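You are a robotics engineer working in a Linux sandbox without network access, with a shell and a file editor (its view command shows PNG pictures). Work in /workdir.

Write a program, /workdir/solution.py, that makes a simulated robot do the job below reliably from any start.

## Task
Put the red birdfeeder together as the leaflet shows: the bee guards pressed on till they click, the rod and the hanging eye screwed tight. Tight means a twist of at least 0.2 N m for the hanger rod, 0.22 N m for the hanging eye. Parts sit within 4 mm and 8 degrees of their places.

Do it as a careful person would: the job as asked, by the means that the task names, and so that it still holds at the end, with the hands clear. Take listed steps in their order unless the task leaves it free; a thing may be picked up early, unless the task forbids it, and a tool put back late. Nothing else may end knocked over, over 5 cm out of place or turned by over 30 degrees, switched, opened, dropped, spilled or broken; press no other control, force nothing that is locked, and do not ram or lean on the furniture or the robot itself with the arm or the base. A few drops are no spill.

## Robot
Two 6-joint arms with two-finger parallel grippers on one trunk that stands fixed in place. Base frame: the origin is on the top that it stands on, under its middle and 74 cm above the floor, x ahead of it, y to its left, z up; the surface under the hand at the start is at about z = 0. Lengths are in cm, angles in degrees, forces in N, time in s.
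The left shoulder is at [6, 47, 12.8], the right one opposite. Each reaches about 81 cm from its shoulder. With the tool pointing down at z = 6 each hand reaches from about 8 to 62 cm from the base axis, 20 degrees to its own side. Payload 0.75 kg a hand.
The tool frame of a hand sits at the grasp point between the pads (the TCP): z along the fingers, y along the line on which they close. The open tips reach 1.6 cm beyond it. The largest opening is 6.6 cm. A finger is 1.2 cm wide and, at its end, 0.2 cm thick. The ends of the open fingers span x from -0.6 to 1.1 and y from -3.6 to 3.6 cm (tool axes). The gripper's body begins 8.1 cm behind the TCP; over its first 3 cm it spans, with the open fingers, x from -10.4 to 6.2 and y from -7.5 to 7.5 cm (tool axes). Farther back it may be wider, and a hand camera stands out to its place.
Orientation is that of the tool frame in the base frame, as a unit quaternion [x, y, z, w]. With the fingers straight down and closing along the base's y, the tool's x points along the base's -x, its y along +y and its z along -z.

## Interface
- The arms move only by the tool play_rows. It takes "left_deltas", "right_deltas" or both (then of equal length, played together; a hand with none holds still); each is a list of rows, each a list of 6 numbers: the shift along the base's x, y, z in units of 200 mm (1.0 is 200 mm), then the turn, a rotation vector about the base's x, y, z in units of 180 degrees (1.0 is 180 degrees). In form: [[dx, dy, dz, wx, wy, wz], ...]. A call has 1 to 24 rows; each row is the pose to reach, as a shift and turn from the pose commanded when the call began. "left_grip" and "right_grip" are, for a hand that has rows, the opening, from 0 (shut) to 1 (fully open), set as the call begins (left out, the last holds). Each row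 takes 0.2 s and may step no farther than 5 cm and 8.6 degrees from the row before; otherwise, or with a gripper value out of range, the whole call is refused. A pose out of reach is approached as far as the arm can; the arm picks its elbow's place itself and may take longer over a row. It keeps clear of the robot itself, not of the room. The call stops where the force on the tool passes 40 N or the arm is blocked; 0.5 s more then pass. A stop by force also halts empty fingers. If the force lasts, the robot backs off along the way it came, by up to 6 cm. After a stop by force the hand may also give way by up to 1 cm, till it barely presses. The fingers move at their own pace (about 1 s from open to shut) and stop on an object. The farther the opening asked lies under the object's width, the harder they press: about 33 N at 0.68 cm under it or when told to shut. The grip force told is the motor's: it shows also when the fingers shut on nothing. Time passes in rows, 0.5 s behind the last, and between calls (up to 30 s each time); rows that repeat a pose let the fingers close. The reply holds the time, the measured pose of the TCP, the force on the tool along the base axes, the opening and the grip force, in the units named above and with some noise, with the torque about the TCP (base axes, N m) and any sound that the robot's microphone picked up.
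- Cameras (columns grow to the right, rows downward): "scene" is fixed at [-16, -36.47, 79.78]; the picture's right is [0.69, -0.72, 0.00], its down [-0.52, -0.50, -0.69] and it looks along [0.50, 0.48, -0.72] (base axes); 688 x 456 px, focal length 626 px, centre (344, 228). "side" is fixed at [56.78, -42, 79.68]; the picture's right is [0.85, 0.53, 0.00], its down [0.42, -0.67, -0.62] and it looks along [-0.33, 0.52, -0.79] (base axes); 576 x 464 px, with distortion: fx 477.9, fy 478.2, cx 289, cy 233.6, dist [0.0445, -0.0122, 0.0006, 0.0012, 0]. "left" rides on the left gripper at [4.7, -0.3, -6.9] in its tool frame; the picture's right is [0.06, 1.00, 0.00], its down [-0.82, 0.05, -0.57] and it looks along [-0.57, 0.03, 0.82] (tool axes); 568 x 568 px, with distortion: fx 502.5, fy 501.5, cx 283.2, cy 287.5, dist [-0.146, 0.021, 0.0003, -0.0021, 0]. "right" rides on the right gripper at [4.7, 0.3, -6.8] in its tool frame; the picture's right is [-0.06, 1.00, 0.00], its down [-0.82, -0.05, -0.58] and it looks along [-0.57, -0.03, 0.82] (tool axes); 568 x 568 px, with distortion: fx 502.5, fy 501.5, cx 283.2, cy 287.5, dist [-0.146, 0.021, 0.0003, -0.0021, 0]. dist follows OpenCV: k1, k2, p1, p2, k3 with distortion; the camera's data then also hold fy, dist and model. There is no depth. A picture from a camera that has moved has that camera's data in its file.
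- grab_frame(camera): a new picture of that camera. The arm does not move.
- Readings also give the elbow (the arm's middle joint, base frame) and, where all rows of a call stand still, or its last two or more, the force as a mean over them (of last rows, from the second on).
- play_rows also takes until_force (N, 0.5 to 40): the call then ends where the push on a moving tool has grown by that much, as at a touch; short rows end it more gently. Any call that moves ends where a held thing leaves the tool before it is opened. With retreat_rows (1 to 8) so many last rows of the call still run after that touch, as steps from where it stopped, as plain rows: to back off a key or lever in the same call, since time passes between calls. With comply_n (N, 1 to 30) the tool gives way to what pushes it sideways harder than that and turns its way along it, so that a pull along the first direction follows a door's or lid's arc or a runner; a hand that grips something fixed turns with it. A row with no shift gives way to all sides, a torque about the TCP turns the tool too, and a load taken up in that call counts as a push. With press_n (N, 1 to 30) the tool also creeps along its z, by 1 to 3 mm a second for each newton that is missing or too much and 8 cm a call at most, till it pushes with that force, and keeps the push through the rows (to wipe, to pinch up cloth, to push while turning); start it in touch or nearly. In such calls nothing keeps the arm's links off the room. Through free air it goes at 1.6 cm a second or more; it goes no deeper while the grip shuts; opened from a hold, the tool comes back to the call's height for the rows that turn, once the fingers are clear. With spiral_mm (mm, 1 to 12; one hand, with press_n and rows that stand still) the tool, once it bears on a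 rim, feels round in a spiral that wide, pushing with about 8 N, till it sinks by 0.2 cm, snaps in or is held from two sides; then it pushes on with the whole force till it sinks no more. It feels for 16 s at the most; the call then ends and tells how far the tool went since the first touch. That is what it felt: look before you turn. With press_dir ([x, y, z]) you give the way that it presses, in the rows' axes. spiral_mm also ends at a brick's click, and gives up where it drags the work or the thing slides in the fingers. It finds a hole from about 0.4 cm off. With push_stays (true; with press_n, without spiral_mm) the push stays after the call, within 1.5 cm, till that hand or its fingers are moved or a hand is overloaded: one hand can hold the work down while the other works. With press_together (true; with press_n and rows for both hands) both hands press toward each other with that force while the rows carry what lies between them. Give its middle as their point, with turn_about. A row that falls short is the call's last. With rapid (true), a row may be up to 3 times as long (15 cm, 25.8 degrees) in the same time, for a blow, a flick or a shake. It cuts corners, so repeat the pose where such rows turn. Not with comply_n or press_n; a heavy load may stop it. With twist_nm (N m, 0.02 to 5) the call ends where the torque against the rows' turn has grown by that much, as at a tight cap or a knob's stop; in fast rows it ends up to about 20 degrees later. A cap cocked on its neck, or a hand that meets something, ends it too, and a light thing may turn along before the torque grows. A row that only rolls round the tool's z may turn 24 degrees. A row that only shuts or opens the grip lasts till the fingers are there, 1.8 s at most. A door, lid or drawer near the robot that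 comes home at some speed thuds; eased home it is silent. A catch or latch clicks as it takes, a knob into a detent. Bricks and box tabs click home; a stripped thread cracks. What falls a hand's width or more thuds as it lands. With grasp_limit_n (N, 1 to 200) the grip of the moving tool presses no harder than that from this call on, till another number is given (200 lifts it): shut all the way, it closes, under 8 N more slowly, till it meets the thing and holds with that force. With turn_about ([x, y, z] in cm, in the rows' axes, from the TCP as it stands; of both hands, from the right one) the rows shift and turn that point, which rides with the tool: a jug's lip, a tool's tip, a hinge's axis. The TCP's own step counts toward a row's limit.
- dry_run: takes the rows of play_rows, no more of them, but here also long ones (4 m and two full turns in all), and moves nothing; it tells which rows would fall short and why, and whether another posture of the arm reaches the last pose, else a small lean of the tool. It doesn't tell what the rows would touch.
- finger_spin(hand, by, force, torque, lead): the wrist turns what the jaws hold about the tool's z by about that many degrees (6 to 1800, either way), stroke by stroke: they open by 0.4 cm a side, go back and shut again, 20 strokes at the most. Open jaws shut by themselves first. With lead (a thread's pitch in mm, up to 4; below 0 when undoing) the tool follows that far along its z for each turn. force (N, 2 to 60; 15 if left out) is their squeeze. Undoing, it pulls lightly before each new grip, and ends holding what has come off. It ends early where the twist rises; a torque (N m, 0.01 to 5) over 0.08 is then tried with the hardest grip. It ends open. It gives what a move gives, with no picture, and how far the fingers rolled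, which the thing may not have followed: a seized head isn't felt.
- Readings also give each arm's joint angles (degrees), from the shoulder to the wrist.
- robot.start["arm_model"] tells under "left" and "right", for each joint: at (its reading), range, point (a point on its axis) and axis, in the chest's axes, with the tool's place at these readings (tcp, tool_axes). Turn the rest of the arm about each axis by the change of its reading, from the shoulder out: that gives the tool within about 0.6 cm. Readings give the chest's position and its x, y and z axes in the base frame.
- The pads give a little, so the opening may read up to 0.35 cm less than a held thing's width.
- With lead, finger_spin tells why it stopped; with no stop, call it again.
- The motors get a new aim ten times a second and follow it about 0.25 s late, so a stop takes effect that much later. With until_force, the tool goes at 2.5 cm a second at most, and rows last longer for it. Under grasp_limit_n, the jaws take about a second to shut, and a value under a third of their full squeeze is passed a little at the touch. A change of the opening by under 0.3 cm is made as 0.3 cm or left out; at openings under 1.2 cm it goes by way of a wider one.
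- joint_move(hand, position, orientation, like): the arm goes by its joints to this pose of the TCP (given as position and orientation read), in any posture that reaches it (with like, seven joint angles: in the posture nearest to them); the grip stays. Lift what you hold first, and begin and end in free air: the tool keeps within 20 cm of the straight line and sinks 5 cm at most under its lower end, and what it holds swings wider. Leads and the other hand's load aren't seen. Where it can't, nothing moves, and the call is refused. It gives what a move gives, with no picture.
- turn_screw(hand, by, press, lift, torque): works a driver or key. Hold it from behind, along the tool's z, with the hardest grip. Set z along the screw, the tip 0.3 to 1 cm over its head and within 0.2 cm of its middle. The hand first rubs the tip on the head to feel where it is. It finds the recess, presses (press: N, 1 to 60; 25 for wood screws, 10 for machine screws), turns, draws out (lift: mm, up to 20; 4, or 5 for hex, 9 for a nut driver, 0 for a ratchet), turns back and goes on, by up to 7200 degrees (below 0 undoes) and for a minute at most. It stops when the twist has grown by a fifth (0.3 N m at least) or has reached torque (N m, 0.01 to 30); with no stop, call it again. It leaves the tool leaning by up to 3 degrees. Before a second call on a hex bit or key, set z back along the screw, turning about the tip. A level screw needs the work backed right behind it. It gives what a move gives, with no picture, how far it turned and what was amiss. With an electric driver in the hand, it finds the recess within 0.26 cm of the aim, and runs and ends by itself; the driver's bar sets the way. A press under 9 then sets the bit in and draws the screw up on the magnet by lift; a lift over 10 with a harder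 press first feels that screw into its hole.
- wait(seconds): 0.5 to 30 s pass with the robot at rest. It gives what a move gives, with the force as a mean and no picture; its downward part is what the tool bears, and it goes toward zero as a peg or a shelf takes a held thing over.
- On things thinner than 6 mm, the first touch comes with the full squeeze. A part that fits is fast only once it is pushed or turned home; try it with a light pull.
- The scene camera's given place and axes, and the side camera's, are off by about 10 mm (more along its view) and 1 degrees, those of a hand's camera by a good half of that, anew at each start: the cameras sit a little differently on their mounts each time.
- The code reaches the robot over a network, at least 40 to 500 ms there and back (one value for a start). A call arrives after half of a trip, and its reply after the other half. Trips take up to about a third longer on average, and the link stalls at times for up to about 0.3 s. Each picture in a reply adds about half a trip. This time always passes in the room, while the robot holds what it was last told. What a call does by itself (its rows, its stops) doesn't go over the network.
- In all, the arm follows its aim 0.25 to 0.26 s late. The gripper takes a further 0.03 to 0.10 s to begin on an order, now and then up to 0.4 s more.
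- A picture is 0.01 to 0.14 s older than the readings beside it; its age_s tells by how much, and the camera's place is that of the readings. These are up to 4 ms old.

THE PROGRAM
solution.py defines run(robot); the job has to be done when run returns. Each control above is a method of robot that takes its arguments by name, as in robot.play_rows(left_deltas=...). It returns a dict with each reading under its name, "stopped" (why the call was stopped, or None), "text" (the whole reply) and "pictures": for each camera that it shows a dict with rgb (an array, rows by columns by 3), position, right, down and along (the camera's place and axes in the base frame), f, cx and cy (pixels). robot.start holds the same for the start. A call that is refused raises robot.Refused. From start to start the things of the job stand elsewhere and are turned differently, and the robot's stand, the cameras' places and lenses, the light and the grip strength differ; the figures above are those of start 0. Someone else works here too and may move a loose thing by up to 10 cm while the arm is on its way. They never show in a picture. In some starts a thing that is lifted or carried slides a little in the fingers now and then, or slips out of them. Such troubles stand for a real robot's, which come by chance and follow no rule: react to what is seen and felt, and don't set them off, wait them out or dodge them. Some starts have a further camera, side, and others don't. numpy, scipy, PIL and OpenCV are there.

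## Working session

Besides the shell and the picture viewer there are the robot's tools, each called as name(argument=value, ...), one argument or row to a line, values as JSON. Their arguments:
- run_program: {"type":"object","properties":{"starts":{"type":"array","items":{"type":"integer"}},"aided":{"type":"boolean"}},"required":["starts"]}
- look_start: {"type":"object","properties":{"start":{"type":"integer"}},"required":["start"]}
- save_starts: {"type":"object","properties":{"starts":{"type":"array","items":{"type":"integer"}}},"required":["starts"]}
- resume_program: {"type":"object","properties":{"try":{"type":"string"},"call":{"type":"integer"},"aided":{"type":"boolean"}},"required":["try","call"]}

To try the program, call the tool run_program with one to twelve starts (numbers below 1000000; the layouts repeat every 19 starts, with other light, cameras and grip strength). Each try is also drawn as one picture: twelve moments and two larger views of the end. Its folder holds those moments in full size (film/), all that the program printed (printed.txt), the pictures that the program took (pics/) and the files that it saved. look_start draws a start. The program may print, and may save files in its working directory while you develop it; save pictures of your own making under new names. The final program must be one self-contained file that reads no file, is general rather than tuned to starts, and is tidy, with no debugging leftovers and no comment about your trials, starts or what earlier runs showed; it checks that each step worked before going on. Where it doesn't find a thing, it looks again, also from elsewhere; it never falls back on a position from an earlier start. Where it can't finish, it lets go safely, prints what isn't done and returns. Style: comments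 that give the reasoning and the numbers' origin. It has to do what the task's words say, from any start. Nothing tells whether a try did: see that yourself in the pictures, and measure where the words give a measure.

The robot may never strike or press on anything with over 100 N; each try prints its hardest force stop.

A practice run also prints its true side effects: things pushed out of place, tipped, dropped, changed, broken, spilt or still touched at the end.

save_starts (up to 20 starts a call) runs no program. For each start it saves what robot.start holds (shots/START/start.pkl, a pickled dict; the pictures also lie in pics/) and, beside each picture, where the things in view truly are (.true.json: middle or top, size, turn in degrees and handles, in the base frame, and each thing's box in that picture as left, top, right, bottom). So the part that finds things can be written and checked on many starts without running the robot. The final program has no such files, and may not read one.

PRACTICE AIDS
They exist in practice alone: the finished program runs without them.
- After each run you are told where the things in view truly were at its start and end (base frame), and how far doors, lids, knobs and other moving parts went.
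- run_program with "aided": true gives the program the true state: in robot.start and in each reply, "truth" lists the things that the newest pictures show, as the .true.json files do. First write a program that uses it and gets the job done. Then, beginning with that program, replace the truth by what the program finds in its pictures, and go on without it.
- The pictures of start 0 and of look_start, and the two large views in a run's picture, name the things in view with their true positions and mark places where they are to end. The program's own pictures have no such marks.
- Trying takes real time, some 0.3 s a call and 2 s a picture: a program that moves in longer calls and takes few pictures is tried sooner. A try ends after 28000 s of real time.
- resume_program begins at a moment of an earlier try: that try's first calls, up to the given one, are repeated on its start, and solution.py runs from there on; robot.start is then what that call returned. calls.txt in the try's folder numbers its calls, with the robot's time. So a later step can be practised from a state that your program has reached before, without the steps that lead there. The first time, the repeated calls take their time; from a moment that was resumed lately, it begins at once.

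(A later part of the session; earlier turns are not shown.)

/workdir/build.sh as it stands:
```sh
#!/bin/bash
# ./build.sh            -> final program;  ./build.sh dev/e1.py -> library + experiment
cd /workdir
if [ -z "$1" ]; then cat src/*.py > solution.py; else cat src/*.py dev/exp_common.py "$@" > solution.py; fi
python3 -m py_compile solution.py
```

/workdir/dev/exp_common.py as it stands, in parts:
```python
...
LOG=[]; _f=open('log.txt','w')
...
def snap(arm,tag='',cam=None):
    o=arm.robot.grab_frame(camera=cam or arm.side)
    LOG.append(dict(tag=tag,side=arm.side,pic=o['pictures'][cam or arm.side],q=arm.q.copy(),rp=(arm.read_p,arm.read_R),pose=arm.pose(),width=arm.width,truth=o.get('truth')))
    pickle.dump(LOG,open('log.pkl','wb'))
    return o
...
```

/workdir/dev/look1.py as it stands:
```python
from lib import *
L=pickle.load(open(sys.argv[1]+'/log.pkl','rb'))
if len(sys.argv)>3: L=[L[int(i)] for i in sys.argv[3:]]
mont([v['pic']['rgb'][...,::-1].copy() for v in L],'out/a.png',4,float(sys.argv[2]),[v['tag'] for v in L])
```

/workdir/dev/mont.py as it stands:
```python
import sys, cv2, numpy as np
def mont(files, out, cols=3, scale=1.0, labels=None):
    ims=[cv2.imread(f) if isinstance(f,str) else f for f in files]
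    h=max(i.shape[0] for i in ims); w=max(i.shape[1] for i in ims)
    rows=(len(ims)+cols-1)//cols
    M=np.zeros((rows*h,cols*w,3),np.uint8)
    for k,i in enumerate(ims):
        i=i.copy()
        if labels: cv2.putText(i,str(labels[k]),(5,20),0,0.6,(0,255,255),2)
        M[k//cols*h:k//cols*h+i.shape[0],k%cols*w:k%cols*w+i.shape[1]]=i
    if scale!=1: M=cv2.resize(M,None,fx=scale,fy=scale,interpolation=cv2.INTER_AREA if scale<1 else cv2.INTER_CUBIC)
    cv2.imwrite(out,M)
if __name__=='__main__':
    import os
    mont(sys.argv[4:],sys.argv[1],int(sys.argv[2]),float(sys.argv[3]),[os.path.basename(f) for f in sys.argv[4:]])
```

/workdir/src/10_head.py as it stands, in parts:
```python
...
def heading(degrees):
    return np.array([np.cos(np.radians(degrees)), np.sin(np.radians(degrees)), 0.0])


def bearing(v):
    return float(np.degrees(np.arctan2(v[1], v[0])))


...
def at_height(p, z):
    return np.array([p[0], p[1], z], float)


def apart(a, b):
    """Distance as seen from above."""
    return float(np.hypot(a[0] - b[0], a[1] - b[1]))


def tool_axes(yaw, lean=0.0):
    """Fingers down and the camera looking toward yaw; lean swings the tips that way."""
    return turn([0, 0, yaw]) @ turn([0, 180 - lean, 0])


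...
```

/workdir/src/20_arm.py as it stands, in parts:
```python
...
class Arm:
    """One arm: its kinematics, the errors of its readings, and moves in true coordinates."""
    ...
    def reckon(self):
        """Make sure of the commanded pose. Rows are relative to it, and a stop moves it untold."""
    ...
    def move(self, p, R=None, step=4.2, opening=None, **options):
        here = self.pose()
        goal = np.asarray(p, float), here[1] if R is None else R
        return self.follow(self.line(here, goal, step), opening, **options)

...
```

```bash
cd /workdir && cat runs/014_start0/log.txt | cut -c1-170 | sed 's/stopped in row.*/STOP/'; cd dev; python3 look1.py ../runs/014_start0 0.6
```

```text
    253.9 l 1 [27.27 20.68 13.06] tilt [-0.41  0.72] yaw 116 F [ 0.  -1.2 -0.4] Tz -0.06 w 3.95 
          -> 72.0 [5.5, 16.5] 37.0 [27.1, 20.7, 3.4] 0 REL 35.0 ff 0.1
    254.9 l 1 [27.17 20.49 10.22] tilt [ 0.07 -0.25] yaw 115 F [ 0.6 -0.4  1.6] Tz 0.03 w 3.95 
    256.0 l 1 [27.04 20.82 10.08] tilt [-0.28  0.67] yaw 115 F [0.6 1.2 1.3] Tz 0.02 w 3.95 
    257.0 l 1 [27.07 20.62 10.07] tilt [-0.09  0.13] yaw 115 F [ 0.3 -0.3  0.2] Tz -0.01 w 3.95 
    259.6 l 6 [27.14 20.54  8.43] tilt [ 0.6 -0.7] yaw 115 F [ 0.9 -0.9  1.8] Tz 0.01 w 3.95 {'until_force': 6} STOP
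          -> 72.0 [5.5, 16.5] 37.0 [27.1, 20.7, 3.4] 0 REL 35.0 ff 0.1
    261.1 l 1 [27.24 20.48 10.11] tilt [ 0.23 -0.21] yaw 115 F [ 0.4 -0.4 -1.4] Tz 0.07 w 3.95 
    262.1 l 1 [26.98 20.82  8.96] tilt [ 0.21 -0.05] yaw 115 F [0.1 0.2 0.2] Tz 0.05 w 3.95 
    263.1 l 1 [26.99 20.68  8.82] tilt [-0.04 -0.43] yaw 115 F [ 0.1 -1.6  0. ] Tz 0.05 w 3.95 
    264.1 l 1 [27.08 20.77  8.83] tilt [ 0.47 -0.08] yaw 115 F [-1.3  0.4  0.2] Tz 0.06 w 3.95 
    265.3 l 1 [27.08 20.78  8.82] tilt [ 0.37 -0.02] yaw 115 F [-0.8 -0.4  2.9] Tz 0.00 w 2.57 
          -> 72.0 [5.5, 16.5] 37.0 [27.1, 20.7, 3.4] 0 REL 35.0 ff 33.6
    267.5 l 5 [27.08 20.78  8.82] tilt [ 0.37 -0.02] yaw 115 F [-1.   0.2  2.9] Tz -0.01 w 2.57 
    269.3 l 5 [27.08 20.78  8.82] tilt [ 0.47 -0.07] yaw 115 F [-0.6  1.1  6.2] Tz 0.00 w 2.57 
          -> 72.0 [5.5, 16.5] 37.0 [27.1, 20.7, 3.4] 0 REL 35.0 ff 32.9
    271.7 l 6 [27.05 20.8   8.79] tilt [ 0.47 -0.03] yaw 100 F [-0.1 -0.3  4.8] Tz 0.22 w 2.52 {'twist_nm': 0.45}
          -> 64.0 [5.5, 16.5] 30.0 [27.0, 20.7, 3.4] 0 REL 34.0 ff 32.3
    273.7 l 6 [27.04 20.82  8.78] tilt [ 0.08 -0.22] yaw 85 F [-0.8 -0.5  5.6] Tz 0.21 w 2.52 {'twist_nm': 0.45}
          -> 49.0 [5.5, 16.5] 17.0 [27.0, 20.7, 3.4] 0 REL 32.0 ff 33.5
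    275.7 l 6 [26.97 20.84  8.76] tilt [-0.23 -0.24] yaw 70 F [-1.   1.1  3.7] Tz 0.18 w 2.52 {'twist_nm': 0.45}
          -> 35.0 [5.5, 16.5] 3.0 [26.9, 20.7, 3.4] 0 REL 32.0 ff 33.5
    277.5 l 5 [26.97 20.84  8.75] tilt [-0.23 -0.24] yaw 70 F [ 1.3 -1.2  7.6] Tz 0.19 w 2.52 
    279.3 l 5 [26.97 20.84  8.75] tilt [-0.23 -0.24] yaw 70 F [ 0.7 -0.2 12.1] Tz 0.06 w 2.52 
          -> 34.0 [5.5, 16.5] 3.0 [26.9, 20.7, 3.4] 0 REL 31.0 ff 32.6
    281.6 l 6 [26.92 20.83  8.74] tilt [-0.64 -0.23] yaw 55 F [-0.5 -1.1 10.1] Tz 0.29 w 2.52 {'twist_nm': 0.45}
          -> 20.0 [5.5, 16.5] -8.0 [26.8, 20.7, 3.4] 0 REL 28.0 ff 32.5
    283.6 l 6 [26.88 20.84  8.72] tilt [-0.95 -0.32] yaw 40 F [-1.   1.6 12. ] Tz 0.31 w 2.52 {'twist_nm': 0.45}
          -> 6.0 [5.5, 16.5] -22.0 [26.7, 20.8, 3.4] 0 REL 28.0 ff 32.6
    285.6 l 6 [27.   21.05  8.73] tilt [-1.05  0.18] yaw 25 F [-0.8  1.6  9. ] Tz 0.31 w 2.52 {'twist_nm': 0.45}
          -> -10.0 [5.5, 16.5] -37.0 [26.8, 21.0, 3.4] 0 REL 27.0 ff 33.1
    287.4 l 5 [27.   21.05  8.73] tilt [-1.02  0.07] yaw 25 F [ 0.   0.2 10.8] Tz 0.16 w 2.52 
    289.2 l 5 [27.   21.05  8.73] tilt [-1.02  0.07] yaw 25 F [ 0.8  0.2 14.8] Tz 0.09 w 2.52 
          -> -10.0 [5.5, 16.5] -37.0 [26.8, 21.0, 3.4] 0 REL 27.0 ff 32.3
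    292.4 l 6 [27.11 21.2   8.7 ] tilt [-1.12  0.47] yaw 11 F [-0.6  2.4 18. ] Tz 0.51 w 2.52 {'twist_nm': 0.45}
          -> -23.0 [5.5, 16.5] -47.0 [26.9, 21.2, 3.4] 0 REL 24.0 ff 32.6
    294.4 l 6 [27.42 21.41  8.7 ] tilt [-1.    0.77] yaw -4 F [ 0.1  3.2 17.1] Tz 0.52 w 2.52 {'twist_nm': 0.45}
          -> -38.0 [5.5, 16.5] -61.0 [27.2, 21.4, 3.4] 0 REL 23.0 ff 32.8
    296.4 l 6 [27.51 21.45  8.7 ] tilt [-0.72  1.03] yaw -18 F [ 1.2  3.2 15.5] Tz 0.43 w 2.52 {'twist_nm': 0.45}
          -> -53.0 [5.5, 16.5] -76.0 [27.4, 21.5, 3.4] 0 REL 23.0 ff 32.7
    298.2 l 5 [27.51 21.45  8.7 ] tilt [-0.71  1.03] yaw -19 F [ 0.3  2.9 19.5] Tz 0.31 w 2.52 
    300.0 l 5 [27.51 21.44  8.7 ] tilt [-0.71  1.03] yaw -19 F [ 2.4  1.3 19.8] Tz 0.25 w 2.52 
          -> -53.0 [5.5, 16.5] -76.0 [27.4, 21.5, 3.4] 0 REL 23.0 ff 33.0
    302.8 l 6 [27.66 21.55  8.71] tilt [-0.58  1.3 ] yaw -34 F [ 2.3  3.5 18.3] Tz 0.50 w 2.55 {'twist_nm': 0.45}
          -> -67.0 [5.5, 16.5] -89.0 [27.5, 21.6, 3.4] 0 REL 22.0 ff 32.7
    304.7 l 6 [27.93 21.67  8.72] tilt [-0.43  1.45] yaw -48 F [ 3.2  5.7 17.4] Tz 0.52 w 2.55 {'twist_nm': 0.45}
          -> -81.0 [5.5, 16.5] -103.0 [27.8, 21.8, 3.4] 0 REL 22.0 ff 32.9
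    306.7 l 6 [28.11 21.67  8.7 ] tilt [0.06 1.41] yaw -63 F [ 3.8  4.9 16.8] Tz 0.43 w 2.55 {'twist_nm': 0.45}
          -> -96.0 [5.5, 16.5] -118.0 [28.0, 21.8, 3.4] 0 REL 22.0 ff 32.5
    308.1 l 3 [27.2  21.04  8.79] tilt [-0.76  1.4 ] yaw -65 F [-0.6  1.6 -3.7] Tz 0.04 w 2.52 
    309.3 l 1 [27.13 21.    8.8 ] tilt [-1.04  1.17] yaw -65 F [-0.8  1.1 -1. ] Tz 0.04 w 4.03 
          -> -99.0 [5.5, 16.5] -120.0 [27.1, 21.1, 3.4] 0 REL 21.0 ff 0.0
```

View /workdir/dev/out/a.png

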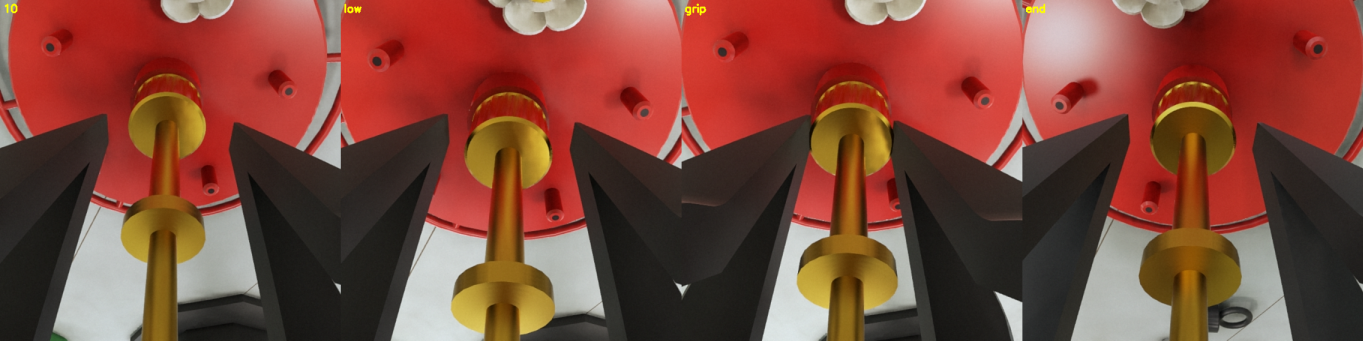

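```bash
cd /workdir
cd dev && python3 mont.py out/a.png 3 0.8 ../shots/{8,1,3,6,13,16}/pics/000_scene.png; python3 - <<'EOF'
import pickle
d=pickle.load(open('/workdir/shots/0/start.pkl','rb')); print(d['arm_model']['left']['range'],d['arm_model']['left']['at'])
for s in range(19):
    d=pickle.load(open(f'/workdir/shots/{s}/start.pkl','rb')); print(s,d['pictures']['scene']['position'],d['pictures'].get('side',{}).get('position'))
EOF
```

```text
[[-175.0, 175.0], [-104.0, 70.0], [0.0, 0.0], [2.0, 178.0], [-175.0, 175.0], [-105.0, 126.0], [-175.0, 175.0]] [50.68, 11.64, 0.0, 65.64, 0.02, 103.9, 50.38]
0 [-16.   -36.47  79.78] [ 56.78 -42.    79.68]
1 [  7.7  -64.48  85.87] [-23.01  59.4   86.04]
2 [-20.96 -30.02  78.35] [-60.89  96.79 130.65]
3 [-33.85  61.06  70.82] [-34.54 -53.17  73.49]
4 [58.06 72.72 71.62] [ -7.72  96.04 101.45]
5 [ -9.49 -39.67  80.95] [-10.65 131.53 133.11]
6 [ 61.13 -64.02  71.75] [-69.66  79.85 117.66]
7 [ 64.17 -61.6   67.26] [-17.42 -49.17  67.26]
8 [ 55.28 -54.44  67.71] [-46.23 -67.57 149.07]
9 [-20.96 -36.74  72.64] [-45.64 -58.74 144.62]
10 [  7.31 -43.65  89.16] [-37.58 -69.56 149.88]
11 [-13.72 -68.22 116.05] [ 59.6  -40.5   89.14]
12 [ 41.66 -67.01  73.94] [  6.05  11.81 109.66]
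13 [-40.9  -58.13  48.38] [-37.23  71.95 107.74]
14 [  9.6   43.67 103.51] [ 61.55 -34.81  82.26]
15 [-2.39 51.34 87.71] [ 37.87 -67.78  61.24]
16 [-14.3  -48.2   95.58] [-12.47  48.21  95.59]
17 [-1.96  0.15 99.44] [-41.85 -58.58  86.59]
18 [-17.27 -38.5   73.79] [ 60.04 -48.28  73.76]
```

View /workdir/dev/out/a.png

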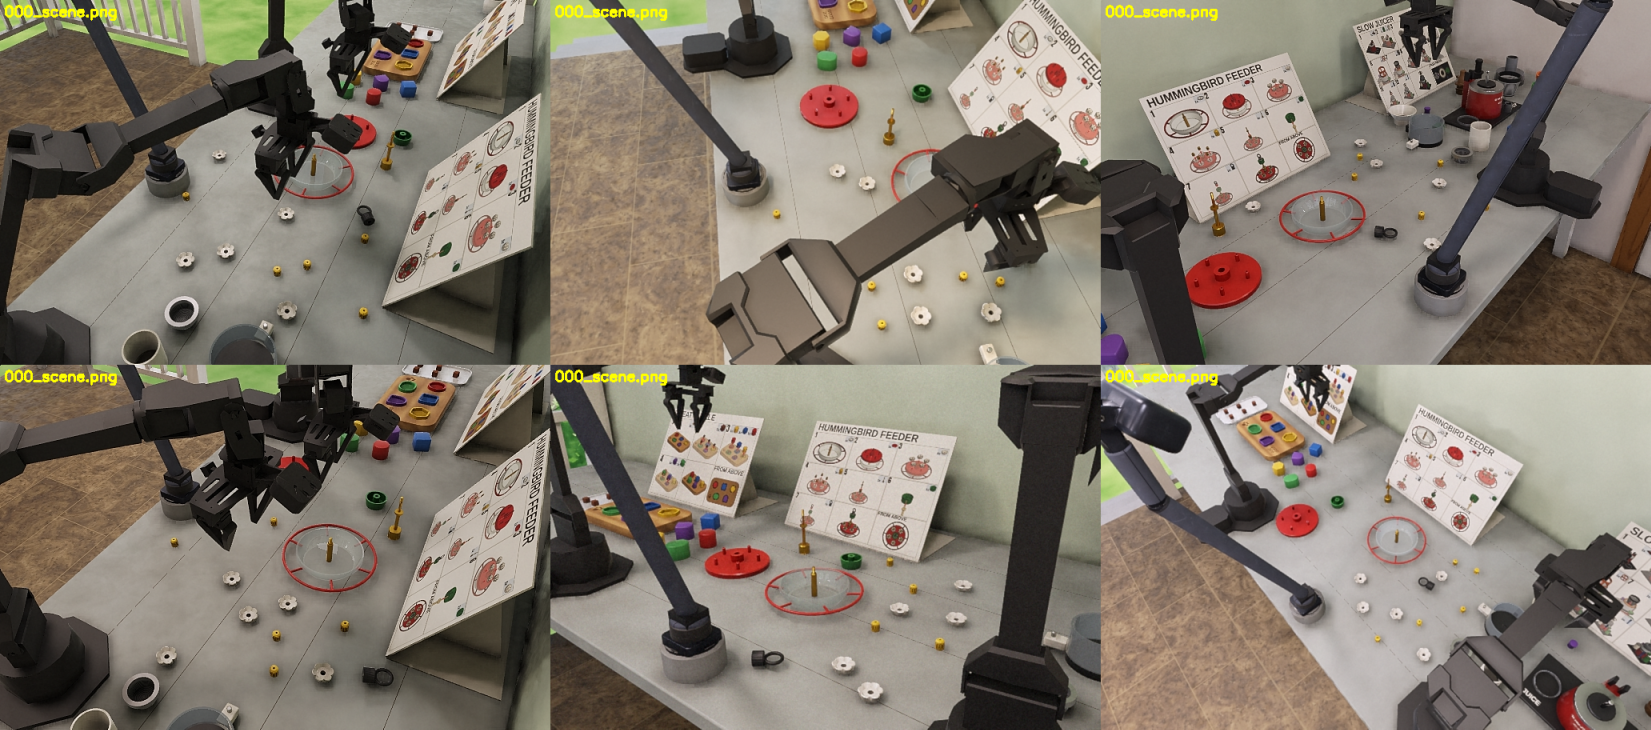

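```bash
cd /workdir && cat > dev/e9.py <<'EOF'
VIEWS=[(5,30,25,0,-10),(22,21,24,70,-10),(40,45,20,100,0),(35,35,24,0,-14),(62,46,20,-70,0),(64,50,19,-160,-18),(57,34,25,0,-15),(78,31,22,0,-5)]
def view(A,b,r,z,roll,lean):
    s=-np.sign(A.shoulder[1])
    A.move(at_height(A.shoulder+r*heading(s*b),z),tool_axes(s*(b+roll),lean),opening=6.6)
def run(robot):
    L=Arm(robot,'left'); R=Arm(robot,'right')
    pickle.dump({k:v for k,v in robot.start.items() if k!='pictures'},open('start.pkl','wb'))
    for A in (L,R):
        A.reckon(); view(A,*VIEWS[0])
    for A in (L,R):
        snap(A,'s')
        for v in VIEWS[1:]:
            view(A,*v); snap(A,'s')
        seen={}
        for v in LOG:
            for t in v['truth']: seen[t['name'],tuple(t['centre'])]=t
        n=set()
        for (name,c),t in seen.items():
            if name in n or name not in('nectar dish','feeder cover','feeder flower','bee guard','ant moat','hanging eye','hanger rod') or not 22<apart(c,A.shoulder)<52 or c[0]>50 or apart(c,[0,0])<20: continue
            n.add(name); b=bearing(np.array(c)-A.shoulder)+(len(n)%3-1)*60
            A.move(at_height(c,19),tool_axes(b))
            near=[1 for (m,d) in seen if m=='hanger rod' and apart(c,d)<14]
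            z=max(t['foot_top_z'][1]+(7 if name!='hanger rod' else 3),13.5 if near else 0)
            A.move(at_height(c,z)); snap(A,name); A.move(at_height(c,19))
        view(A,*VIEWS[0])
EOF
./build.sh dev/e9.py
```

```text
(no output)
```

run_program(
  starts=[19,20,21,22,23,24,25,26,27,28,29,30],
  aided=true,
)

```text
start 19: the program ran to its end; ended at 95 s after 65 calls; force stops 0; side effects: none; picture: runs/015_start19/film.png
truly, at the start (base frame, cm): nectar dish middle [28.1, 19.8, 3.4], turned -5.0 degrees; feeder cover middle [35.0, 43.7, 1.5], turned 90.0 degrees; feeder flower middle [19.9, 4.1, 0.7], turned -106.0 degrees; feeder flower middle [53.5, -11.8, 0.7], turned -121.0 degrees; feeder flower middle [40.1, -12.5, 0.7], turned -47.0 degrees; feeder flower middle [46.6, -3.1, 0.7], turned -19.0 degrees; feeder flower middle [38.8, -5.3, 0.7], turned -101.0 degrees; ant moat middle [51.4, 45.4, 1.3], turned 118.0 degrees; bee guard middle [31.4, 5.7, 0.9], turned -106.0 degrees; bee guard middle [18.1, -3.0, 0.9], turned -1.0 degrees; bee guard middle [26.8, -13.6, 0.9], turned -170.0 degrees; bee guard middle [42.7, -19.5, 0.9], turned 169.0 degrees; bee guard middle [32.5, -10.8, 0.9], turned -152.0 degrees; hanger rod middle [46.8, 28.6, 5.5], turned 54.0 degrees; hanging eye middle [39.7, 3.8, 1.2], turned 116.0 degrees; foam sieve middle [24.0, -28.0, 1.4], turned -90.0 degrees
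truly, at the end (base frame, cm): nectar dish middle [28.1, 19.8, 3.4], turned -5.0 degrees; feeder cover middle [35.0, 43.7, 1.5], turned 90.0 degrees; feeder flower middle [19.9, 4.1, 0.7], turned -106.0 degrees; feeder flower middle [53.5, -11.8, 0.7], turned -121.0 degrees; feeder flower middle [40.1, -12.5, 0.7], turned -47.0 degrees; feeder flower middle [46.6, -3.1, 0.7], turned -19.0 degrees; feeder flower middle [38.8, -5.3, 0.7], turned -101.0 degrees; ant moat middle [51.4, 45.4, 1.3], turned 118.0 degrees; bee guard middle [31.4, 5.7, 0.9], turned -106.0 degrees; bee guard middle [18.1, -3.0, 0.9], turned -1.0 degrees; bee guard middle [26.8, -13.6, 0.9], turned -170.0 degrees; bee guard middle [42.7, -19.5, 0.9], turned 169.0 degrees; bee guard middle [32.5, -10.8, 0.9], turned -152.0 degrees; hanger rod middle [46.8, 28.6, 5.5], turned 54.0 degrees; hanging eye middle [39.7, 3.8, 1.2], turned 116.0 degrees; juicer base middle [34.0, -58.0, 7.6], turned -90.0 degrees

start 20: the program ran to its end; ended at 98 s after 60 calls; force stops 0; side effects: none; picture: runs/015_start20/film.png
truly, at the start (base frame, cm): nectar dish middle [41.0, -7.7, 3.4], turned -95.0 degrees; feeder cover middle [22.7, 21.8, 1.5], turned 22.0 degrees; feeder flower middle [30.1, -27.3, 0.7], turned 89.0 degrees; feeder flower middle [42.0, -37.3, 0.7], turned -94.0 degrees; feeder flower middle [29.1, -35.6, 0.7], turned 16.0 degrees; feeder flower middle [26.4, -4.3, 0.7], turned -27.0 degrees; feeder flower middle [20.6, 0.4, 0.7], turned 0.0 degrees; ant moat middle [46.6, 21.0, 1.3], turned -180.0 degrees; bee guard middle [21.7, -35.8, 0.9], turned -17.0 degrees; bee guard middle [5.8, -8.5, 0.9], turned -159.0 degrees; bee guard middle [21.7,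 -28.2, 0.9], turned -124.0 degrees; bee guard middle [46.0, -31.8, 0.9], turned -87.0 degrees; bee guard middle [39.5, -29.4, 0.9], turned 79.0 degrees; hanger rod middle [34.4, 7.5, 5.5], turned 72.0 degrees; hanging eye middle [51.2, -27.9, 1.2], turned -84.0 degrees; foam sieve middle [24.0, -48.0, 1.4], turned -90.0 degrees
truly, at the end (base frame, cm): nectar dish middle [41.0, -7.7, 3.4], turned -95.0 degrees; feeder cover middle [22.7, 21.8, 1.5], turned 22.0 degrees; feeder flower middle [30.1, -27.3, 0.7], turned 89.0 degrees; feeder flower middle [42.0, -37.3, 0.7], turned -94.0 degrees; feeder flower middle [29.1, -35.6, 0.7], turned 16.0 degrees; feeder flower middle [26.4, -4.3, 0.7], turned -27.0 degrees; feeder flower middle [20.6, 0.4, 0.7], turned 0.0 degrees; ant moat middle [46.6, 21.0, 1.3], turned -180.0 degrees; bee guard middle [21.7, -35.8, 0.9], turned -17.0 degrees; bee guard middle [5.8, -8.5, 0.9], turned -159.0 degrees; bee guard middle [21.7, -28.2, 0.9], turned -124.0 degrees; bee guard middle [46.0, -31.8, 0.9], turned -87.0 degrees; bee guard middle [39.5, -29.4, 0.9], turned 79.0 degrees; hanger rod middle [34.4, 7.5, 5.5], turned 72.0 degrees; hanging eye middle [51.2, -27.9, 1.2], turned -84.0 degrees; purple arched cover middle [34.1, 46.4, 1.9], turned -140.0 degrees

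start 21: the program ran to its end; ended at 114 s after 68 calls; force stops 0; side effects: none; picture: runs/015_start21/film.png
truly, at the start (base frame, cm): nectar dish middle [33.9, 16.2, 3.4], turned -91.0 degrees; feeder cover middle [26.8, 39.5, 1.5], turned 95.0 degrees; feeder flower middle [12.1, 11.0, 0.7], turned -159.0 degrees; feeder flower middle [25.2, -10.2, 0.7], turned -69.0 degrees; feeder flower middle [21.0, 1.3, 0.7], turned -84.0 degrees; feeder flower middle [16.6, -10.1, 0.7], turned 29.0 degrees; feeder flower middle [52.3, -2.3, 0.7], turned -8.0 degrees; ant moat middle [39.5, 50.4, 1.3], turned 84.0 degrees; bee guard middle [29.2, -22.4, 0.9], turned -17.0 degrees; bee guard middle [15.7, 5.5, 0.9], turned 27.0 degrees; bee guard middle [20.2, 14.9, 0.9], turned -82.0 degrees; bee guard middle [31.9, -4.8, 0.9], turned 33.0 degrees; bee guard middle [50.9, 4.2, 0.9], turned -161.0 degrees; hanger rod middle [50.5, 30.4, 5.5], turned 114.0 degrees; hanging eye middle [49.3, 21.4, 1.2], turned -89.0 degrees; foam sieve middle [24.0, -28.0, 1.4], turned -90.0 degrees
truly, at the end (base frame, cm): nectar dish middle [33.9, 16.2, 3.4], turned -91.0 degrees; feeder cover middle [26.8, 39.5, 1.5], turned 95.0 degrees; feeder flower middle [12.1, 11.0, 0.7], turned -159.0 degrees; feeder flower middle [25.2, -10.2, 0.7], turned -69.0 degrees; feeder flower middle [21.0, 1.3, 0.7], turned -84.0 degrees; feeder flower middle [16.6, -10.1, 0.7], turned 29.0 degrees; feeder flower middle [52.3, -2.3, 0.7], turned -8.0 degrees; ant moat middle [39.5, 50.4, 1.3], turned 84.0 degrees; bee guard middle [29.2, -22.4, 0.9], turned -17.0 degrees; bee guard middle [15.7, 5.5, 0.9], turned 27.0 degrees; bee guard middle [20.2, 14.9, 0.9],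 turned -82.0 degrees; bee guard middle [31.9, -4.8, 0.9], turned 33.0 degrees; bee guard middle [50.9, 4.2, 0.9], turned -161.0 degrees; hanger rod middle [50.5, 30.4, 5.5], turned 114.0 degrees; hanging eye middle [49.3, 21.4, 1.2], turned -89.0 degrees; juicer base middle [34.0, -58.0, 7.6], turned -90.0 degrees

start 22: the program ran to its end; ended at 83 s after 52 calls; force stops 0; side effects: none; picture: runs/015_start22/film.png
truly, at the start (base frame, cm): nectar dish middle [34.0, -3.0, 3.4], turned -90.0 degrees; feeder cover middle [35.4, 23.7, 1.5], turned 17.0 degrees; feeder flower middle [21.4, -32.7, 0.7], turned -59.0 degrees; feeder flower middle [50.9, -36.1, 0.7], turned -110.0 degrees; feeder flower middle [40.0, -29.9, 0.7], turned -28.0 degrees; feeder flower middle [49.8, 4.4, 0.7], turned -94.0 degrees; feeder flower middle [9.3, -11.2, 0.7], turned 71.0 degrees; ant moat middle [58.3, 25.7, 1.3], turned 166.0 degrees; bee guard middle [26.8, -41.4, 0.9], turned -83.0 degrees; bee guard middle [46.0, -30.0, 0.9], turned 94.0 degrees; bee guard middle [17.1, -18.4, 0.9], turned 111.0 degrees; bee guard middle [7.3, -31.3, 0.9], turned 144.0 degrees; bee guard middle [40.2, -21.1, 0.9], turned -54.0 degrees; hanger rod middle [48.6, 15.0, 5.5], turned 119.0 degrees; hanging eye middle [19.1, -7.8, 1.2], turned -59.0 degrees; foam sieve middle [24.0, -48.0, 1.4], turned -90.0 degrees
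truly, at the end (base frame, cm): nectar dish middle [34.0, -3.0, 3.4], turned -90.0 degrees; feeder cover middle [35.4, 23.7, 1.5], turned 17.0 degrees; feeder flower middle [21.4, -32.7, 0.7], turned -59.0 degrees; feeder flower middle [50.9, -36.1, 0.7], turned -110.0 degrees; feeder flower middle [40.0, -29.9, 0.7], turned -28.0 degrees; feeder flower middle [49.8, 4.4, 0.7], turned -94.0 degrees; feeder flower middle [9.3, -11.2, 0.7], turned 71.0 degrees; ant moat middle [58.3, 25.7, 1.3], turned 166.0 degrees; bee guard middle [26.8, -41.4, 0.9], turned -83.0 degrees; bee guard middle [46.0, -30.0, 0.9], turned 94.0 degrees; bee guard middle [17.1, -18.4, 0.9], turned 111.0 degrees; bee guard middle [7.3, -31.3, 0.9], turned 144.0 degrees; bee guard middle [40.2, -21.1, 0.9], turned -54.0 degrees; hanger rod middle [48.6, 15.0, 5.5], turned 119.0 degrees; hanging eye middle [19.1, -7.8, 1.2], turned -59.0 degrees; purple arched cover middle [34.0, 46.4, 1.9], turned -140.0 degrees

start 23: the program ran to its end; ended at 101 s after 60 calls; force stops 0; side effects: none; picture: runs/015_start23/film.png
truly, at the start (base frame, cm): nectar dish middle [31.3, 5.5, 3.4], turned -94.0 degrees; feeder cover middle [25.7, 30.6, 1.5], turned 74.0 degrees; feeder flower middle [25.5, -27.9, 0.7], turned -174.0 degrees; feeder flower middle [14.5, -17.7, 0.7], turned 34.0 degrees; feeder flower middle [13.6, -1.8, 0.7], turned 125.0 degrees; feeder flower middle [57.6, -23.4, 0.7], turned -17.0 degrees; feeder flower middle [48.7, -8.6, 0.7], turned -140.0 degrees; ant moat middle [48.3, 35.3, 1.3], turned 144.0 degrees; bee guard middle [33.7, -10.9, 0.9], turned -16.0 degrees; bee guard middle [16.3, -31.8, 0.9], turned 63.0 degrees; bee guard middle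 [30.7, -16.6, 0.9], turned -124.0 degrees; bee guard middle [33.6, -26.6, 0.9], turned 66.0 degrees; bee guard middle [46.4, -3.4, 0.9], turned -6.0 degrees; hanger rod middle [47.2, 20.8, 5.5], turned 106.0 degrees; hanging eye middle [47.1, 4.1, 1.2], turned -100.0 degrees; birdfeeder leaflet middle [64.2, 10.6, 13.3], turned -88.0 degrees
truly, at the end (base frame, cm): nectar dish middle [31.3, 5.5, 3.4], turned -94.0 degrees; feeder cover middle [25.7, 30.6, 1.5], turned 74.0 degrees; feeder flower middle [25.5, -27.9, 0.7], turned -174.0 degrees; feeder flower middle [14.5, -17.7, 0.7], turned 34.0 degrees; feeder flower middle [13.6, -1.8, 0.7], turned 125.0 degrees; feeder flower middle [57.6, -23.4, 0.7], turned -17.0 degrees; feeder flower middle [48.7, -8.6, 0.7], turned -140.0 degrees; ant moat middle [48.3, 35.3, 1.3], turned 144.0 degrees; bee guard middle [33.7, -10.9, 0.9], turned -16.0 degrees; bee guard middle [16.3, -31.8, 0.9], turned 63.0 degrees; bee guard middle [30.7, -16.6, 0.9], turned -124.0 degrees; bee guard middle [33.6, -26.6, 0.9], turned 66.0 degrees; bee guard middle [46.4, -3.4, 0.9], turned -6.0 degrees; hanger rod middle [47.2, 20.8, 5.5], turned 106.0 degrees; hanging eye middle [47.1, 4.1, 1.2], turned -100.0 degrees; red round cover middle [34.0, 47.5, 1.9], turned -90.0 degrees

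start 24: the program ran to its end; ended at 93 s after 60 calls; force stops 0; side effects: none; picture: runs/015_start24/film.png
truly, at the start (base frame, cm): nectar dish middle [33.2, 13.1, 3.4], turned -90.0 degrees; feeder cover middle [11.1, 26.6, 1.5], turned -36.0 degrees; feeder flower middle [31.7, -5.8, 0.7], turned 170.0 degrees; feeder flower middle [14.5, -6.9, 0.7], turned -154.0 degrees; feeder flower middle [46.8, -2.2, 0.7], turned 36.0 degrees; feeder flower middle [17.5, 4.4, 0.7], turned -70.0 degrees; feeder flower middle [23.6, -19.1, 0.7], turned 94.0 degrees; ant moat middle [43.0, 52.0, 1.3], turned 32.0 degrees; bee guard middle [21.3, -7.1, 0.9], turned 169.0 degrees; bee guard middle [35.3, -17.1, 0.9], turned -92.0 degrees; bee guard middle [11.5, 12.3, 0.9], turned -89.0 degrees; bee guard middle [39.3, -3.4, 0.9], turned -175.0 degrees; bee guard middle [40.9, -7.0, 0.9], turned -58.0 degrees; hanger rod middle [46.8, 34.8, 5.5], turned 84.0 degrees; hanging eye middle [42.1, -16.9, 1.2], turned 50.0 degrees; foam sieve middle [24.0, -28.0, 1.4], turned -90.0 degrees
truly, at the end (base frame, cm): nectar dish middle [33.2, 13.1, 3.4], turned -90.0 degrees; feeder cover middle [11.1, 26.6, 1.5], turned -36.0 degrees; feeder flower middle [31.7, -5.8, 0.7], turned 170.0 degrees; feeder flower middle [14.5, -6.9, 0.7], turned -154.0 degrees; feeder flower middle [46.8, -2.2, 0.7], turned 36.0 degrees; feeder flower middle [17.5, 4.4, 0.7], turned -70.0 degrees; feeder flower middle [23.6, -19.1, 0.7], turned 94.0 degrees; ant moat middle [43.0, 52.0, 1.3], turned 32.0 degrees; bee guard middle [21.3, -7.1, 0.9], turned 169.0 degrees; bee guard middle [35.3, -17.1, 0.9], turned -92.0 degrees; bee guard middle [11.5, 12.3, 0.9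], turned -89.0 degrees; bee guard middle [39.3, -3.4, 0.9], turned -175.0 degrees; bee guard middle [40.9, -7.0, 0.9], turned -58.0 degrees; hanger rod middle [46.8, 34.8, 5.5], turned 84.0 degrees; hanging eye middle [42.1, -16.9, 1.2], turned 50.0 degrees; juicer base middle [34.0, -58.0, 7.6], turned -90.0 degrees

start 25: the program ran to its end; ended at 94 s after 56 calls; force stops 0; side effects: none; picture: runs/015_start25/film.png
truly, at the start (base frame, cm): nectar dish middle [38.1, -0.2, 3.4], turned 177.0 degrees; feeder cover middle [16.9, 23.0, 1.5], turned -18.0 degrees; feeder flower middle [48.3, -25.3, 0.7], turned 59.0 degrees; feeder flower middle [23.1, -14.6, 0.7], turned -19.0 degrees; feeder flower middle [36.1, -14.9, 0.7], turned 97.0 degrees; feeder flower middle [22.9, -35.3, 0.7], turned 111.0 degrees; feeder flower middle [30.8, -20.8, 0.7], turned -147.0 degrees; ant moat middle [40.1, 22.4, 1.3], turned 128.0 degrees; bee guard middle [22.1, 4.8, 0.9], turned 58.0 degrees; bee guard middle [47.8, -14.6, 0.9], turned 46.0 degrees; bee guard middle [40.8, -28.9, 0.9], turned 60.0 degrees; bee guard middle [6.2, -11.5, 0.9], turned -98.0 degrees; bee guard middle [37.7, -22.4, 0.9], turned -100.0 degrees; hanger rod middle [47.7, 13.7, 5.5], turned 119.0 degrees; hanging eye middle [56.8, -21.7, 1.2], turned 110.0 degrees; birdfeeder leaflet middle [64.8, 4.5, 13.3], turned -86.0 degrees
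truly, at the end (base frame, cm): nectar dish middle [38.1, -0.2, 3.4], turned 177.0 degrees; feeder cover middle [16.9, 23.0, 1.5], turned -18.0 degrees; feeder flower middle [48.3, -25.3, 0.7], turned 59.0 degrees; feeder flower middle [23.1, -14.6, 0.7], turned -19.0 degrees; feeder flower middle [36.1, -14.9, 0.7], turned 97.0 degrees; feeder flower middle [22.9, -35.3, 0.7], turned 111.0 degrees; feeder flower middle [30.8, -20.8, 0.7], turned -147.0 degrees; ant moat middle [40.1, 22.4, 1.3], turned 128.0 degrees; bee guard middle [22.1, 4.8, 0.9], turned 58.0 degrees; bee guard middle [47.8, -14.6, 0.9], turned 46.0 degrees; bee guard middle [40.8, -28.9, 0.9], turned 60.0 degrees; bee guard middle [6.2, -11.5, 0.9], turned -98.0 degrees; bee guard middle [37.7, -22.4, 0.9], turned -100.0 degrees; hanger rod middle [47.7, 13.7, 5.5], turned 119.0 degrees; hanging eye middle [56.8, -21.7, 1.2], turned 110.0 degrees; red round cover middle [34.0, 42.5, 1.9], turned -90.0 degrees

start 26: the program ran to its end; ended at 85 s after 56 calls; force stops 0; side effects: none; picture: runs/015_start26/film.png
truly, at the start (base frame, cm): nectar dish middle [29.7, 6.8, 3.4], turned -99.0 degrees; feeder cover middle [15.0, 29.4, 1.5], turned -18.0 degrees; feeder flower middle [11.9, -10.9, 0.7], turned -52.0 degrees; feeder flower middle [41.8, -13.5, 0.7], turned 0.0 degrees; feeder flower middle [21.2, -16.6, 0.7], turned -34.0 degrees; feeder flower middle [49.4, -19.5, 0.7], turned 101.0 degrees; feeder flower middle [34.5, -20.7, 0.7], turned -32.0 degrees; ant moat middle [57.3, 25.4, 1.3], turned 153.0 degrees; bee guard middle [18.0, -22.4, 0.9], turned 146.0 degrees; bee guard middle [45.5, 9.9, 0.9], turned -27.0 degrees; bee guard middle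 [36.7, -26.2, 0.9], turned -41.0 degrees; bee guard middle [40.7, -21.2, 0.9], turned -145.0 degrees; bee guard middle [15.5, -17.8, 0.9], turned -140.0 degrees; hanger rod middle [48.9, 17.8, 5.5], turned 98.0 degrees; hanging eye middle [31.1, -13.7, 1.2], turned 41.0 degrees; juicing bowl middle [39.5, -41.4, 3.1], turned -90.0 degrees
truly, at the end (base frame, cm): nectar dish middle [29.7, 6.8, 3.4], turned -99.0 degrees; feeder cover middle [15.0, 29.4, 1.5], turned -18.0 degrees; feeder flower middle [11.9, -10.9, 0.7], turned -52.0 degrees; feeder flower middle [41.8, -13.5, 0.7], turned 0.0 degrees; feeder flower middle [21.2, -16.6, 0.7], turned -34.0 degrees; feeder flower middle [49.4, -19.5, 0.7], turned 101.0 degrees; feeder flower middle [34.5, -20.7, 0.7], turned -32.0 degrees; ant moat middle [57.3, 25.4, 1.3], turned 153.0 degrees; bee guard middle [18.0, -22.4, 0.9], turned 146.0 degrees; bee guard middle [36.7, -26.2, 0.9], turned -41.0 degrees; bee guard middle [40.7, -21.2, 0.9], turned -145.0 degrees; bee guard middle [15.5, -17.8, 0.9], turned -140.0 degrees; hanger rod middle [48.9, 17.8, 5.5], turned 98.0 degrees; hanging eye middle [31.1, -13.7, 1.2], turned 41.0 degrees; red round cover middle [34.0, 47.5, 1.9], turned -90.0 degrees; juicing bowl middle [39.5, -41.4, 3.1], turned -90.0 degrees

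start 27: the program ran to its end; ended at 98 s after 64 calls; force stops 0; side effects: none; picture: runs/015_start27/film.png
truly, at the start (base frame, cm): nectar dish middle [30.3, 17.9, 3.4], turned -84.0 degrees; feeder cover middle [32.6, 38.9, 1.5], turned -98.0 degrees; feeder flower middle [17.3, -17.6, 0.7], turned -122.0 degrees; feeder flower middle [23.4, -12.2, 0.7], turned 87.0 degrees; feeder flower middle [30.1, 2.5, 0.7], turned -115.0 degrees; feeder flower middle [40.2, -18.9, 0.7], turned -44.0 degrees; feeder flower middle [5.8, 13.8, 0.7], turned -103.0 degrees; ant moat middle [46.6, 41.4, 1.3], turned -151.0 degrees; bee guard middle [39.6, -8.0, 0.9], turned -162.0 degrees; bee guard middle [34.9, -11.9, 0.9], turned -14.0 degrees; bee guard middle [52.7, -13.3, 0.9], turned -19.0 degrees; bee guard middle [6.8, -2.5, 0.9], turned 15.0 degrees; bee guard middle [47.9, 3.4, 0.9], turned -45.0 degrees; hanger rod middle [45.7, 28.9, 5.5], turned 84.0 degrees; hanging eye middle [46.0, 10.1, 1.2], turned -143.0 degrees; foam sieve middle [24.0, -28.0, 1.4], turned -90.0 degrees
truly, at the end (base frame, cm): nectar dish middle [30.3, 17.9, 3.4], turned -84.0 degrees; feeder cover middle [32.6, 38.9, 1.5], turned -98.0 degrees; feeder flower middle [17.3, -17.6, 0.7], turned -122.0 degrees; feeder flower middle [23.4, -12.2, 0.7], turned 87.0 degrees; feeder flower middle [30.1, 2.5, 0.7], turned -115.0 degrees; feeder flower middle [40.2, -18.9, 0.7], turned -44.0 degrees; feeder flower middle [5.8, 13.8, 0.7], turned -103.0 degrees; ant moat middle [46.6, 41.4, 1.3], turned -151.0 degrees; bee guard middle [39.6, -8.0, 0.9], turned -162.0 degrees; bee guard middle [34.9, -11.9, 0.9], turned -14.0 degrees; bee guard middle [52.7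, -13.3, 0.9], turned -19.0 degrees; bee guard middle [6.8, -2.5, 0.9], turned 15.0 degrees; bee guard middle [47.9, 3.4, 0.9], turned -45.0 degrees; hanger rod middle [45.7, 28.9, 5.5], turned 84.0 degrees; hanging eye middle [46.0, 10.1, 1.2], turned -143.0 degrees; juicer base middle [34.0, -58.0, 7.6], turned -90.0 degrees

start 28: the program ran to its end; ended at 97 s after 60 calls; force stops 0; side effects: none; picture: runs/015_start28/film.png
truly, at the start (base frame, cm): nectar dish middle [34.0, 7.0, 3.4], turned -90.0 degrees; feeder cover middle [16.2, 30.8, 1.5], turned 164.0 degrees; feeder flower middle [16.8, 6.5, 0.7], turned 49.0 degrees; feeder flower middle [27.0, -12.2, 0.7], turned -169.0 degrees; feeder flower middle [52.5, -14.6, 0.7], turned 15.0 degrees; feeder flower middle [13.2, -8.9, 0.7], turned -110.0 degrees; feeder flower middle [38.6, 21.4, 0.7], turned 136.0 degrees; ant moat middle [36.2, 37.1, 1.3], turned 83.0 degrees; bee guard middle [46.7, -17.2, 0.9], turned -14.0 degrees; bee guard middle [43.8, -24.3, 0.9], turned -12.0 degrees; bee guard middle [40.2, -6.4, 0.9], turned 32.0 degrees; bee guard middle [16.1, -15.8, 0.9], turned 105.0 degrees; bee guard middle [49.9, 15.1, 0.9], turned 101.0 degrees; hanger rod middle [45.8, 25.3, 5.5], turned 104.0 degrees; hanging eye middle [9.0, -15.8, 1.2], turned -84.0 degrees; birdfeeder leaflet middle [63.8, 11.1, 13.3], turned -91.0 degrees
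truly, at the end (base frame, cm): nectar dish middle [34.0, 7.0, 3.4], turned -90.0 degrees; feeder cover middle [16.2, 30.8, 1.5], turned 164.0 degrees; feeder flower middle [16.8, 6.5, 0.7], turned 49.0 degrees; feeder flower middle [27.0, -12.2, 0.7], turned -169.0 degrees; feeder flower middle [52.5, -14.6, 0.7], turned 15.0 degrees; feeder flower middle [13.2, -8.9, 0.7], turned -110.0 degrees; feeder flower middle [38.6, 21.4, 0.7], turned 136.0 degrees; ant moat middle [36.2, 37.1, 1.3], turned 83.0 degrees; bee guard middle [46.7, -17.2, 0.9], turned -14.0 degrees; bee guard middle [43.8, -24.3, 0.9], turned -12.0 degrees; bee guard middle [16.1, -15.8, 0.9], turned 105.0 degrees; bee guard middle [49.9, 15.1, 0.9], turned 101.0 degrees; hanger rod middle [45.8, 25.3, 5.5], turned 104.0 degrees; hanging eye middle [9.0, -15.8, 1.2], turned -84.0 degrees; red round cover middle [34.0, 47.5, 1.9], turned -90.0 degrees; juicing bowl middle [39.5, -41.3, 3.1], turned -90.0 degrees

start 29: the program ran to its end; ended at 109 s after 64 calls; force stops 0; side effects: none; picture: runs/015_start29/film.png
truly, at the start (base frame, cm): nectar dish middle [35.2, 6.5, 3.4], turned -84.0 degrees; feeder cover middle [21.5, 29.8, 1.5], turned -46.0 degrees; feeder flower middle [16.4, -18.4, 0.7], turned 24.0 degrees; feeder flower middle [12.1, -3.1, 0.7], turned 94.0 degrees; feeder flower middle [13.6, 4.2, 0.7], turned -148.0 degrees; feeder flower middle [9.3, -25.4, 0.7], turned -136.0 degrees; feeder flower middle [20.7, -6.5, 0.7], turned 77.0 degrees; ant moat middle [38.0, 30.6, 1.3], turned -105.0 degrees; bee guard middle [31.0, -14.3, 0.9], turned -153.0 degrees; bee guard middle [25.1, -11.2, 0.9], turned -43.0 degrees; bee guard middle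 [49.0, 12.4, 0.9], turned -111.0 degrees; bee guard middle [45.2, -21.9, 0.9], turned 28.0 degrees; bee guard middle [33.1, -19.8, 0.9], turned -47.0 degrees; hanger rod middle [49.0, 21.9, 5.5], turned 116.0 degrees; hanging eye middle [37.4, -12.8, 1.2], turned -155.0 degrees; foam sieve middle [24.0, -38.0, 1.4], turned -90.0 degrees
truly, at the end (base frame, cm): nectar dish middle [35.2, 6.5, 3.4], turned -84.0 degrees; feeder cover middle [21.5, 29.8, 1.5], turned -46.0 degrees; feeder flower middle [16.4, -18.4, 0.7], turned 24.0 degrees; feeder flower middle [12.1, -3.1, 0.7], turned 94.0 degrees; feeder flower middle [13.6, 4.2, 0.7], turned -148.0 degrees; feeder flower middle [9.3, -25.4, 0.7], turned -136.0 degrees; feeder flower middle [20.7, -6.5, 0.7], turned 77.0 degrees; ant moat middle [38.0, 30.6, 1.3], turned -105.0 degrees; bee guard middle [31.0, -14.3, 0.9], turned -153.0 degrees; bee guard middle [25.1, -11.2, 0.9], turned -43.0 degrees; bee guard middle [49.0, 12.4, 0.9], turned -111.0 degrees; bee guard middle [45.2, -21.9, 0.9], turned 28.0 degrees; bee guard middle [33.1, -19.8, 0.9], turned -47.0 degrees; hanger rod middle [49.0, 21.9, 5.5], turned 116.0 degrees; hanging eye middle [37.4, -12.8, 1.2], turned -155.0 degrees; red round cover middle [34.0, 47.5, 1.9], turned -90.0 degrees

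start 30: the program ran to its end; ended at 92 s after 64 calls; force stops 0; side effects: none; picture: runs/015_start30/film.png
truly, at the start (base frame, cm): nectar dish middle [34.0, 2.0, 3.4], turned -90.0 degrees; feeder cover middle [23.8, 23.1, 1.5], turned 74.0 degrees; feeder flower middle [19.3, 9.2, 0.7], turned -27.0 degrees; feeder flower middle [32.1, -11.9, 0.7], turned -168.0 degrees; feeder flower middle [42.2, -22.0, 0.7], turned 15.0 degrees; feeder flower middle [51.6, -25.1, 0.7], turned 118.0 degrees; feeder flower middle [17.6, -22.3, 0.7], turned 11.0 degrees; ant moat middle [46.7, 39.3, 1.3], turned 13.0 degrees; bee guard middle [49.5, -18.2, 0.9], turned -26.0 degrees; bee guard middle [13.9, -6.8, 0.9], turned -136.0 degrees; bee guard middle [49.7, 5.4, 0.9], turned -177.0 degrees; bee guard middle [44.0, -31.3, 0.9], turned 166.0 degrees; bee guard middle [49.4, -2.7, 0.9], turned 85.0 degrees; hanger rod middle [40.0, 20.8, 5.5], turned 80.0 degrees; hanging eye middle [30.4, -21.3, 1.2], turned 171.0 degrees; birdfeeder leaflet middle [64.0, 10.5, 13.3], turned -85.0 degrees
truly, at the end (base frame, cm): nectar dish middle [34.0, 2.0, 3.4], turned -90.0 degrees; feeder cover middle [23.8, 23.1, 1.5], turned 74.0 degrees; feeder flower middle [19.3, 9.2, 0.7], turned -27.0 degrees; feeder flower middle [32.1, -11.9, 0.7], turned -168.0 degrees; feeder flower middle [42.2, -22.0, 0.7], turned 15.0 degrees; feeder flower middle [51.6, -25.1, 0.7], turned 118.0 degrees; feeder flower middle [17.6, -22.3, 0.7], turned 11.0 degrees; ant moat middle [46.7, 39.3, 1.3], turned 13.0 degrees; bee guard middle [49.5, -18.2, 0.9], turned -26.0 degrees; bee guard middle [13.9, -6.8, 0.9], turned -136.0 degrees; bee guard middle [49.7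, 5.4, 0.9], turned -177.0 degrees; bee guard middle [44.0, -31.3, 0.9], turned 166.0 degrees; bee guard middle [49.4, -2.7, 0.9], turned 85.0 degrees; hanger rod middle [40.0, 20.8, 5.5], turned 80.0 degrees; hanging eye middle [30.4, -21.3, 1.2], turned 171.0 degrees; red round cover middle [34.0, 42.5, 1.9], turned -90.0 degrees
```

```bash
cd /workdir
grep -h -v "^ *[0-9.]* [lr] [0-9]* \[.*w [0-9.]* *$" runs/015_start*/log.txt | cut -c1-330 | head -8; cd dev; python3 look1.py ../runs/015_start22 0.7 0 1 2 3 4 5 6 7 | head; python3 - <<'EOF'
import pickle,sys
sys.path.insert(0,'/workdir/dev')
from mont import mont
L=[v for v in pickle.load(open('/workdir/runs/015_start22/log.pkl','rb')) if v['tag']=='s']
mont([v['pic']['rgb'][...,::-1].copy() for v in L],'/workdir/dev/out/a.png',4,0.68)
EOF
```

```text
(no output)
```

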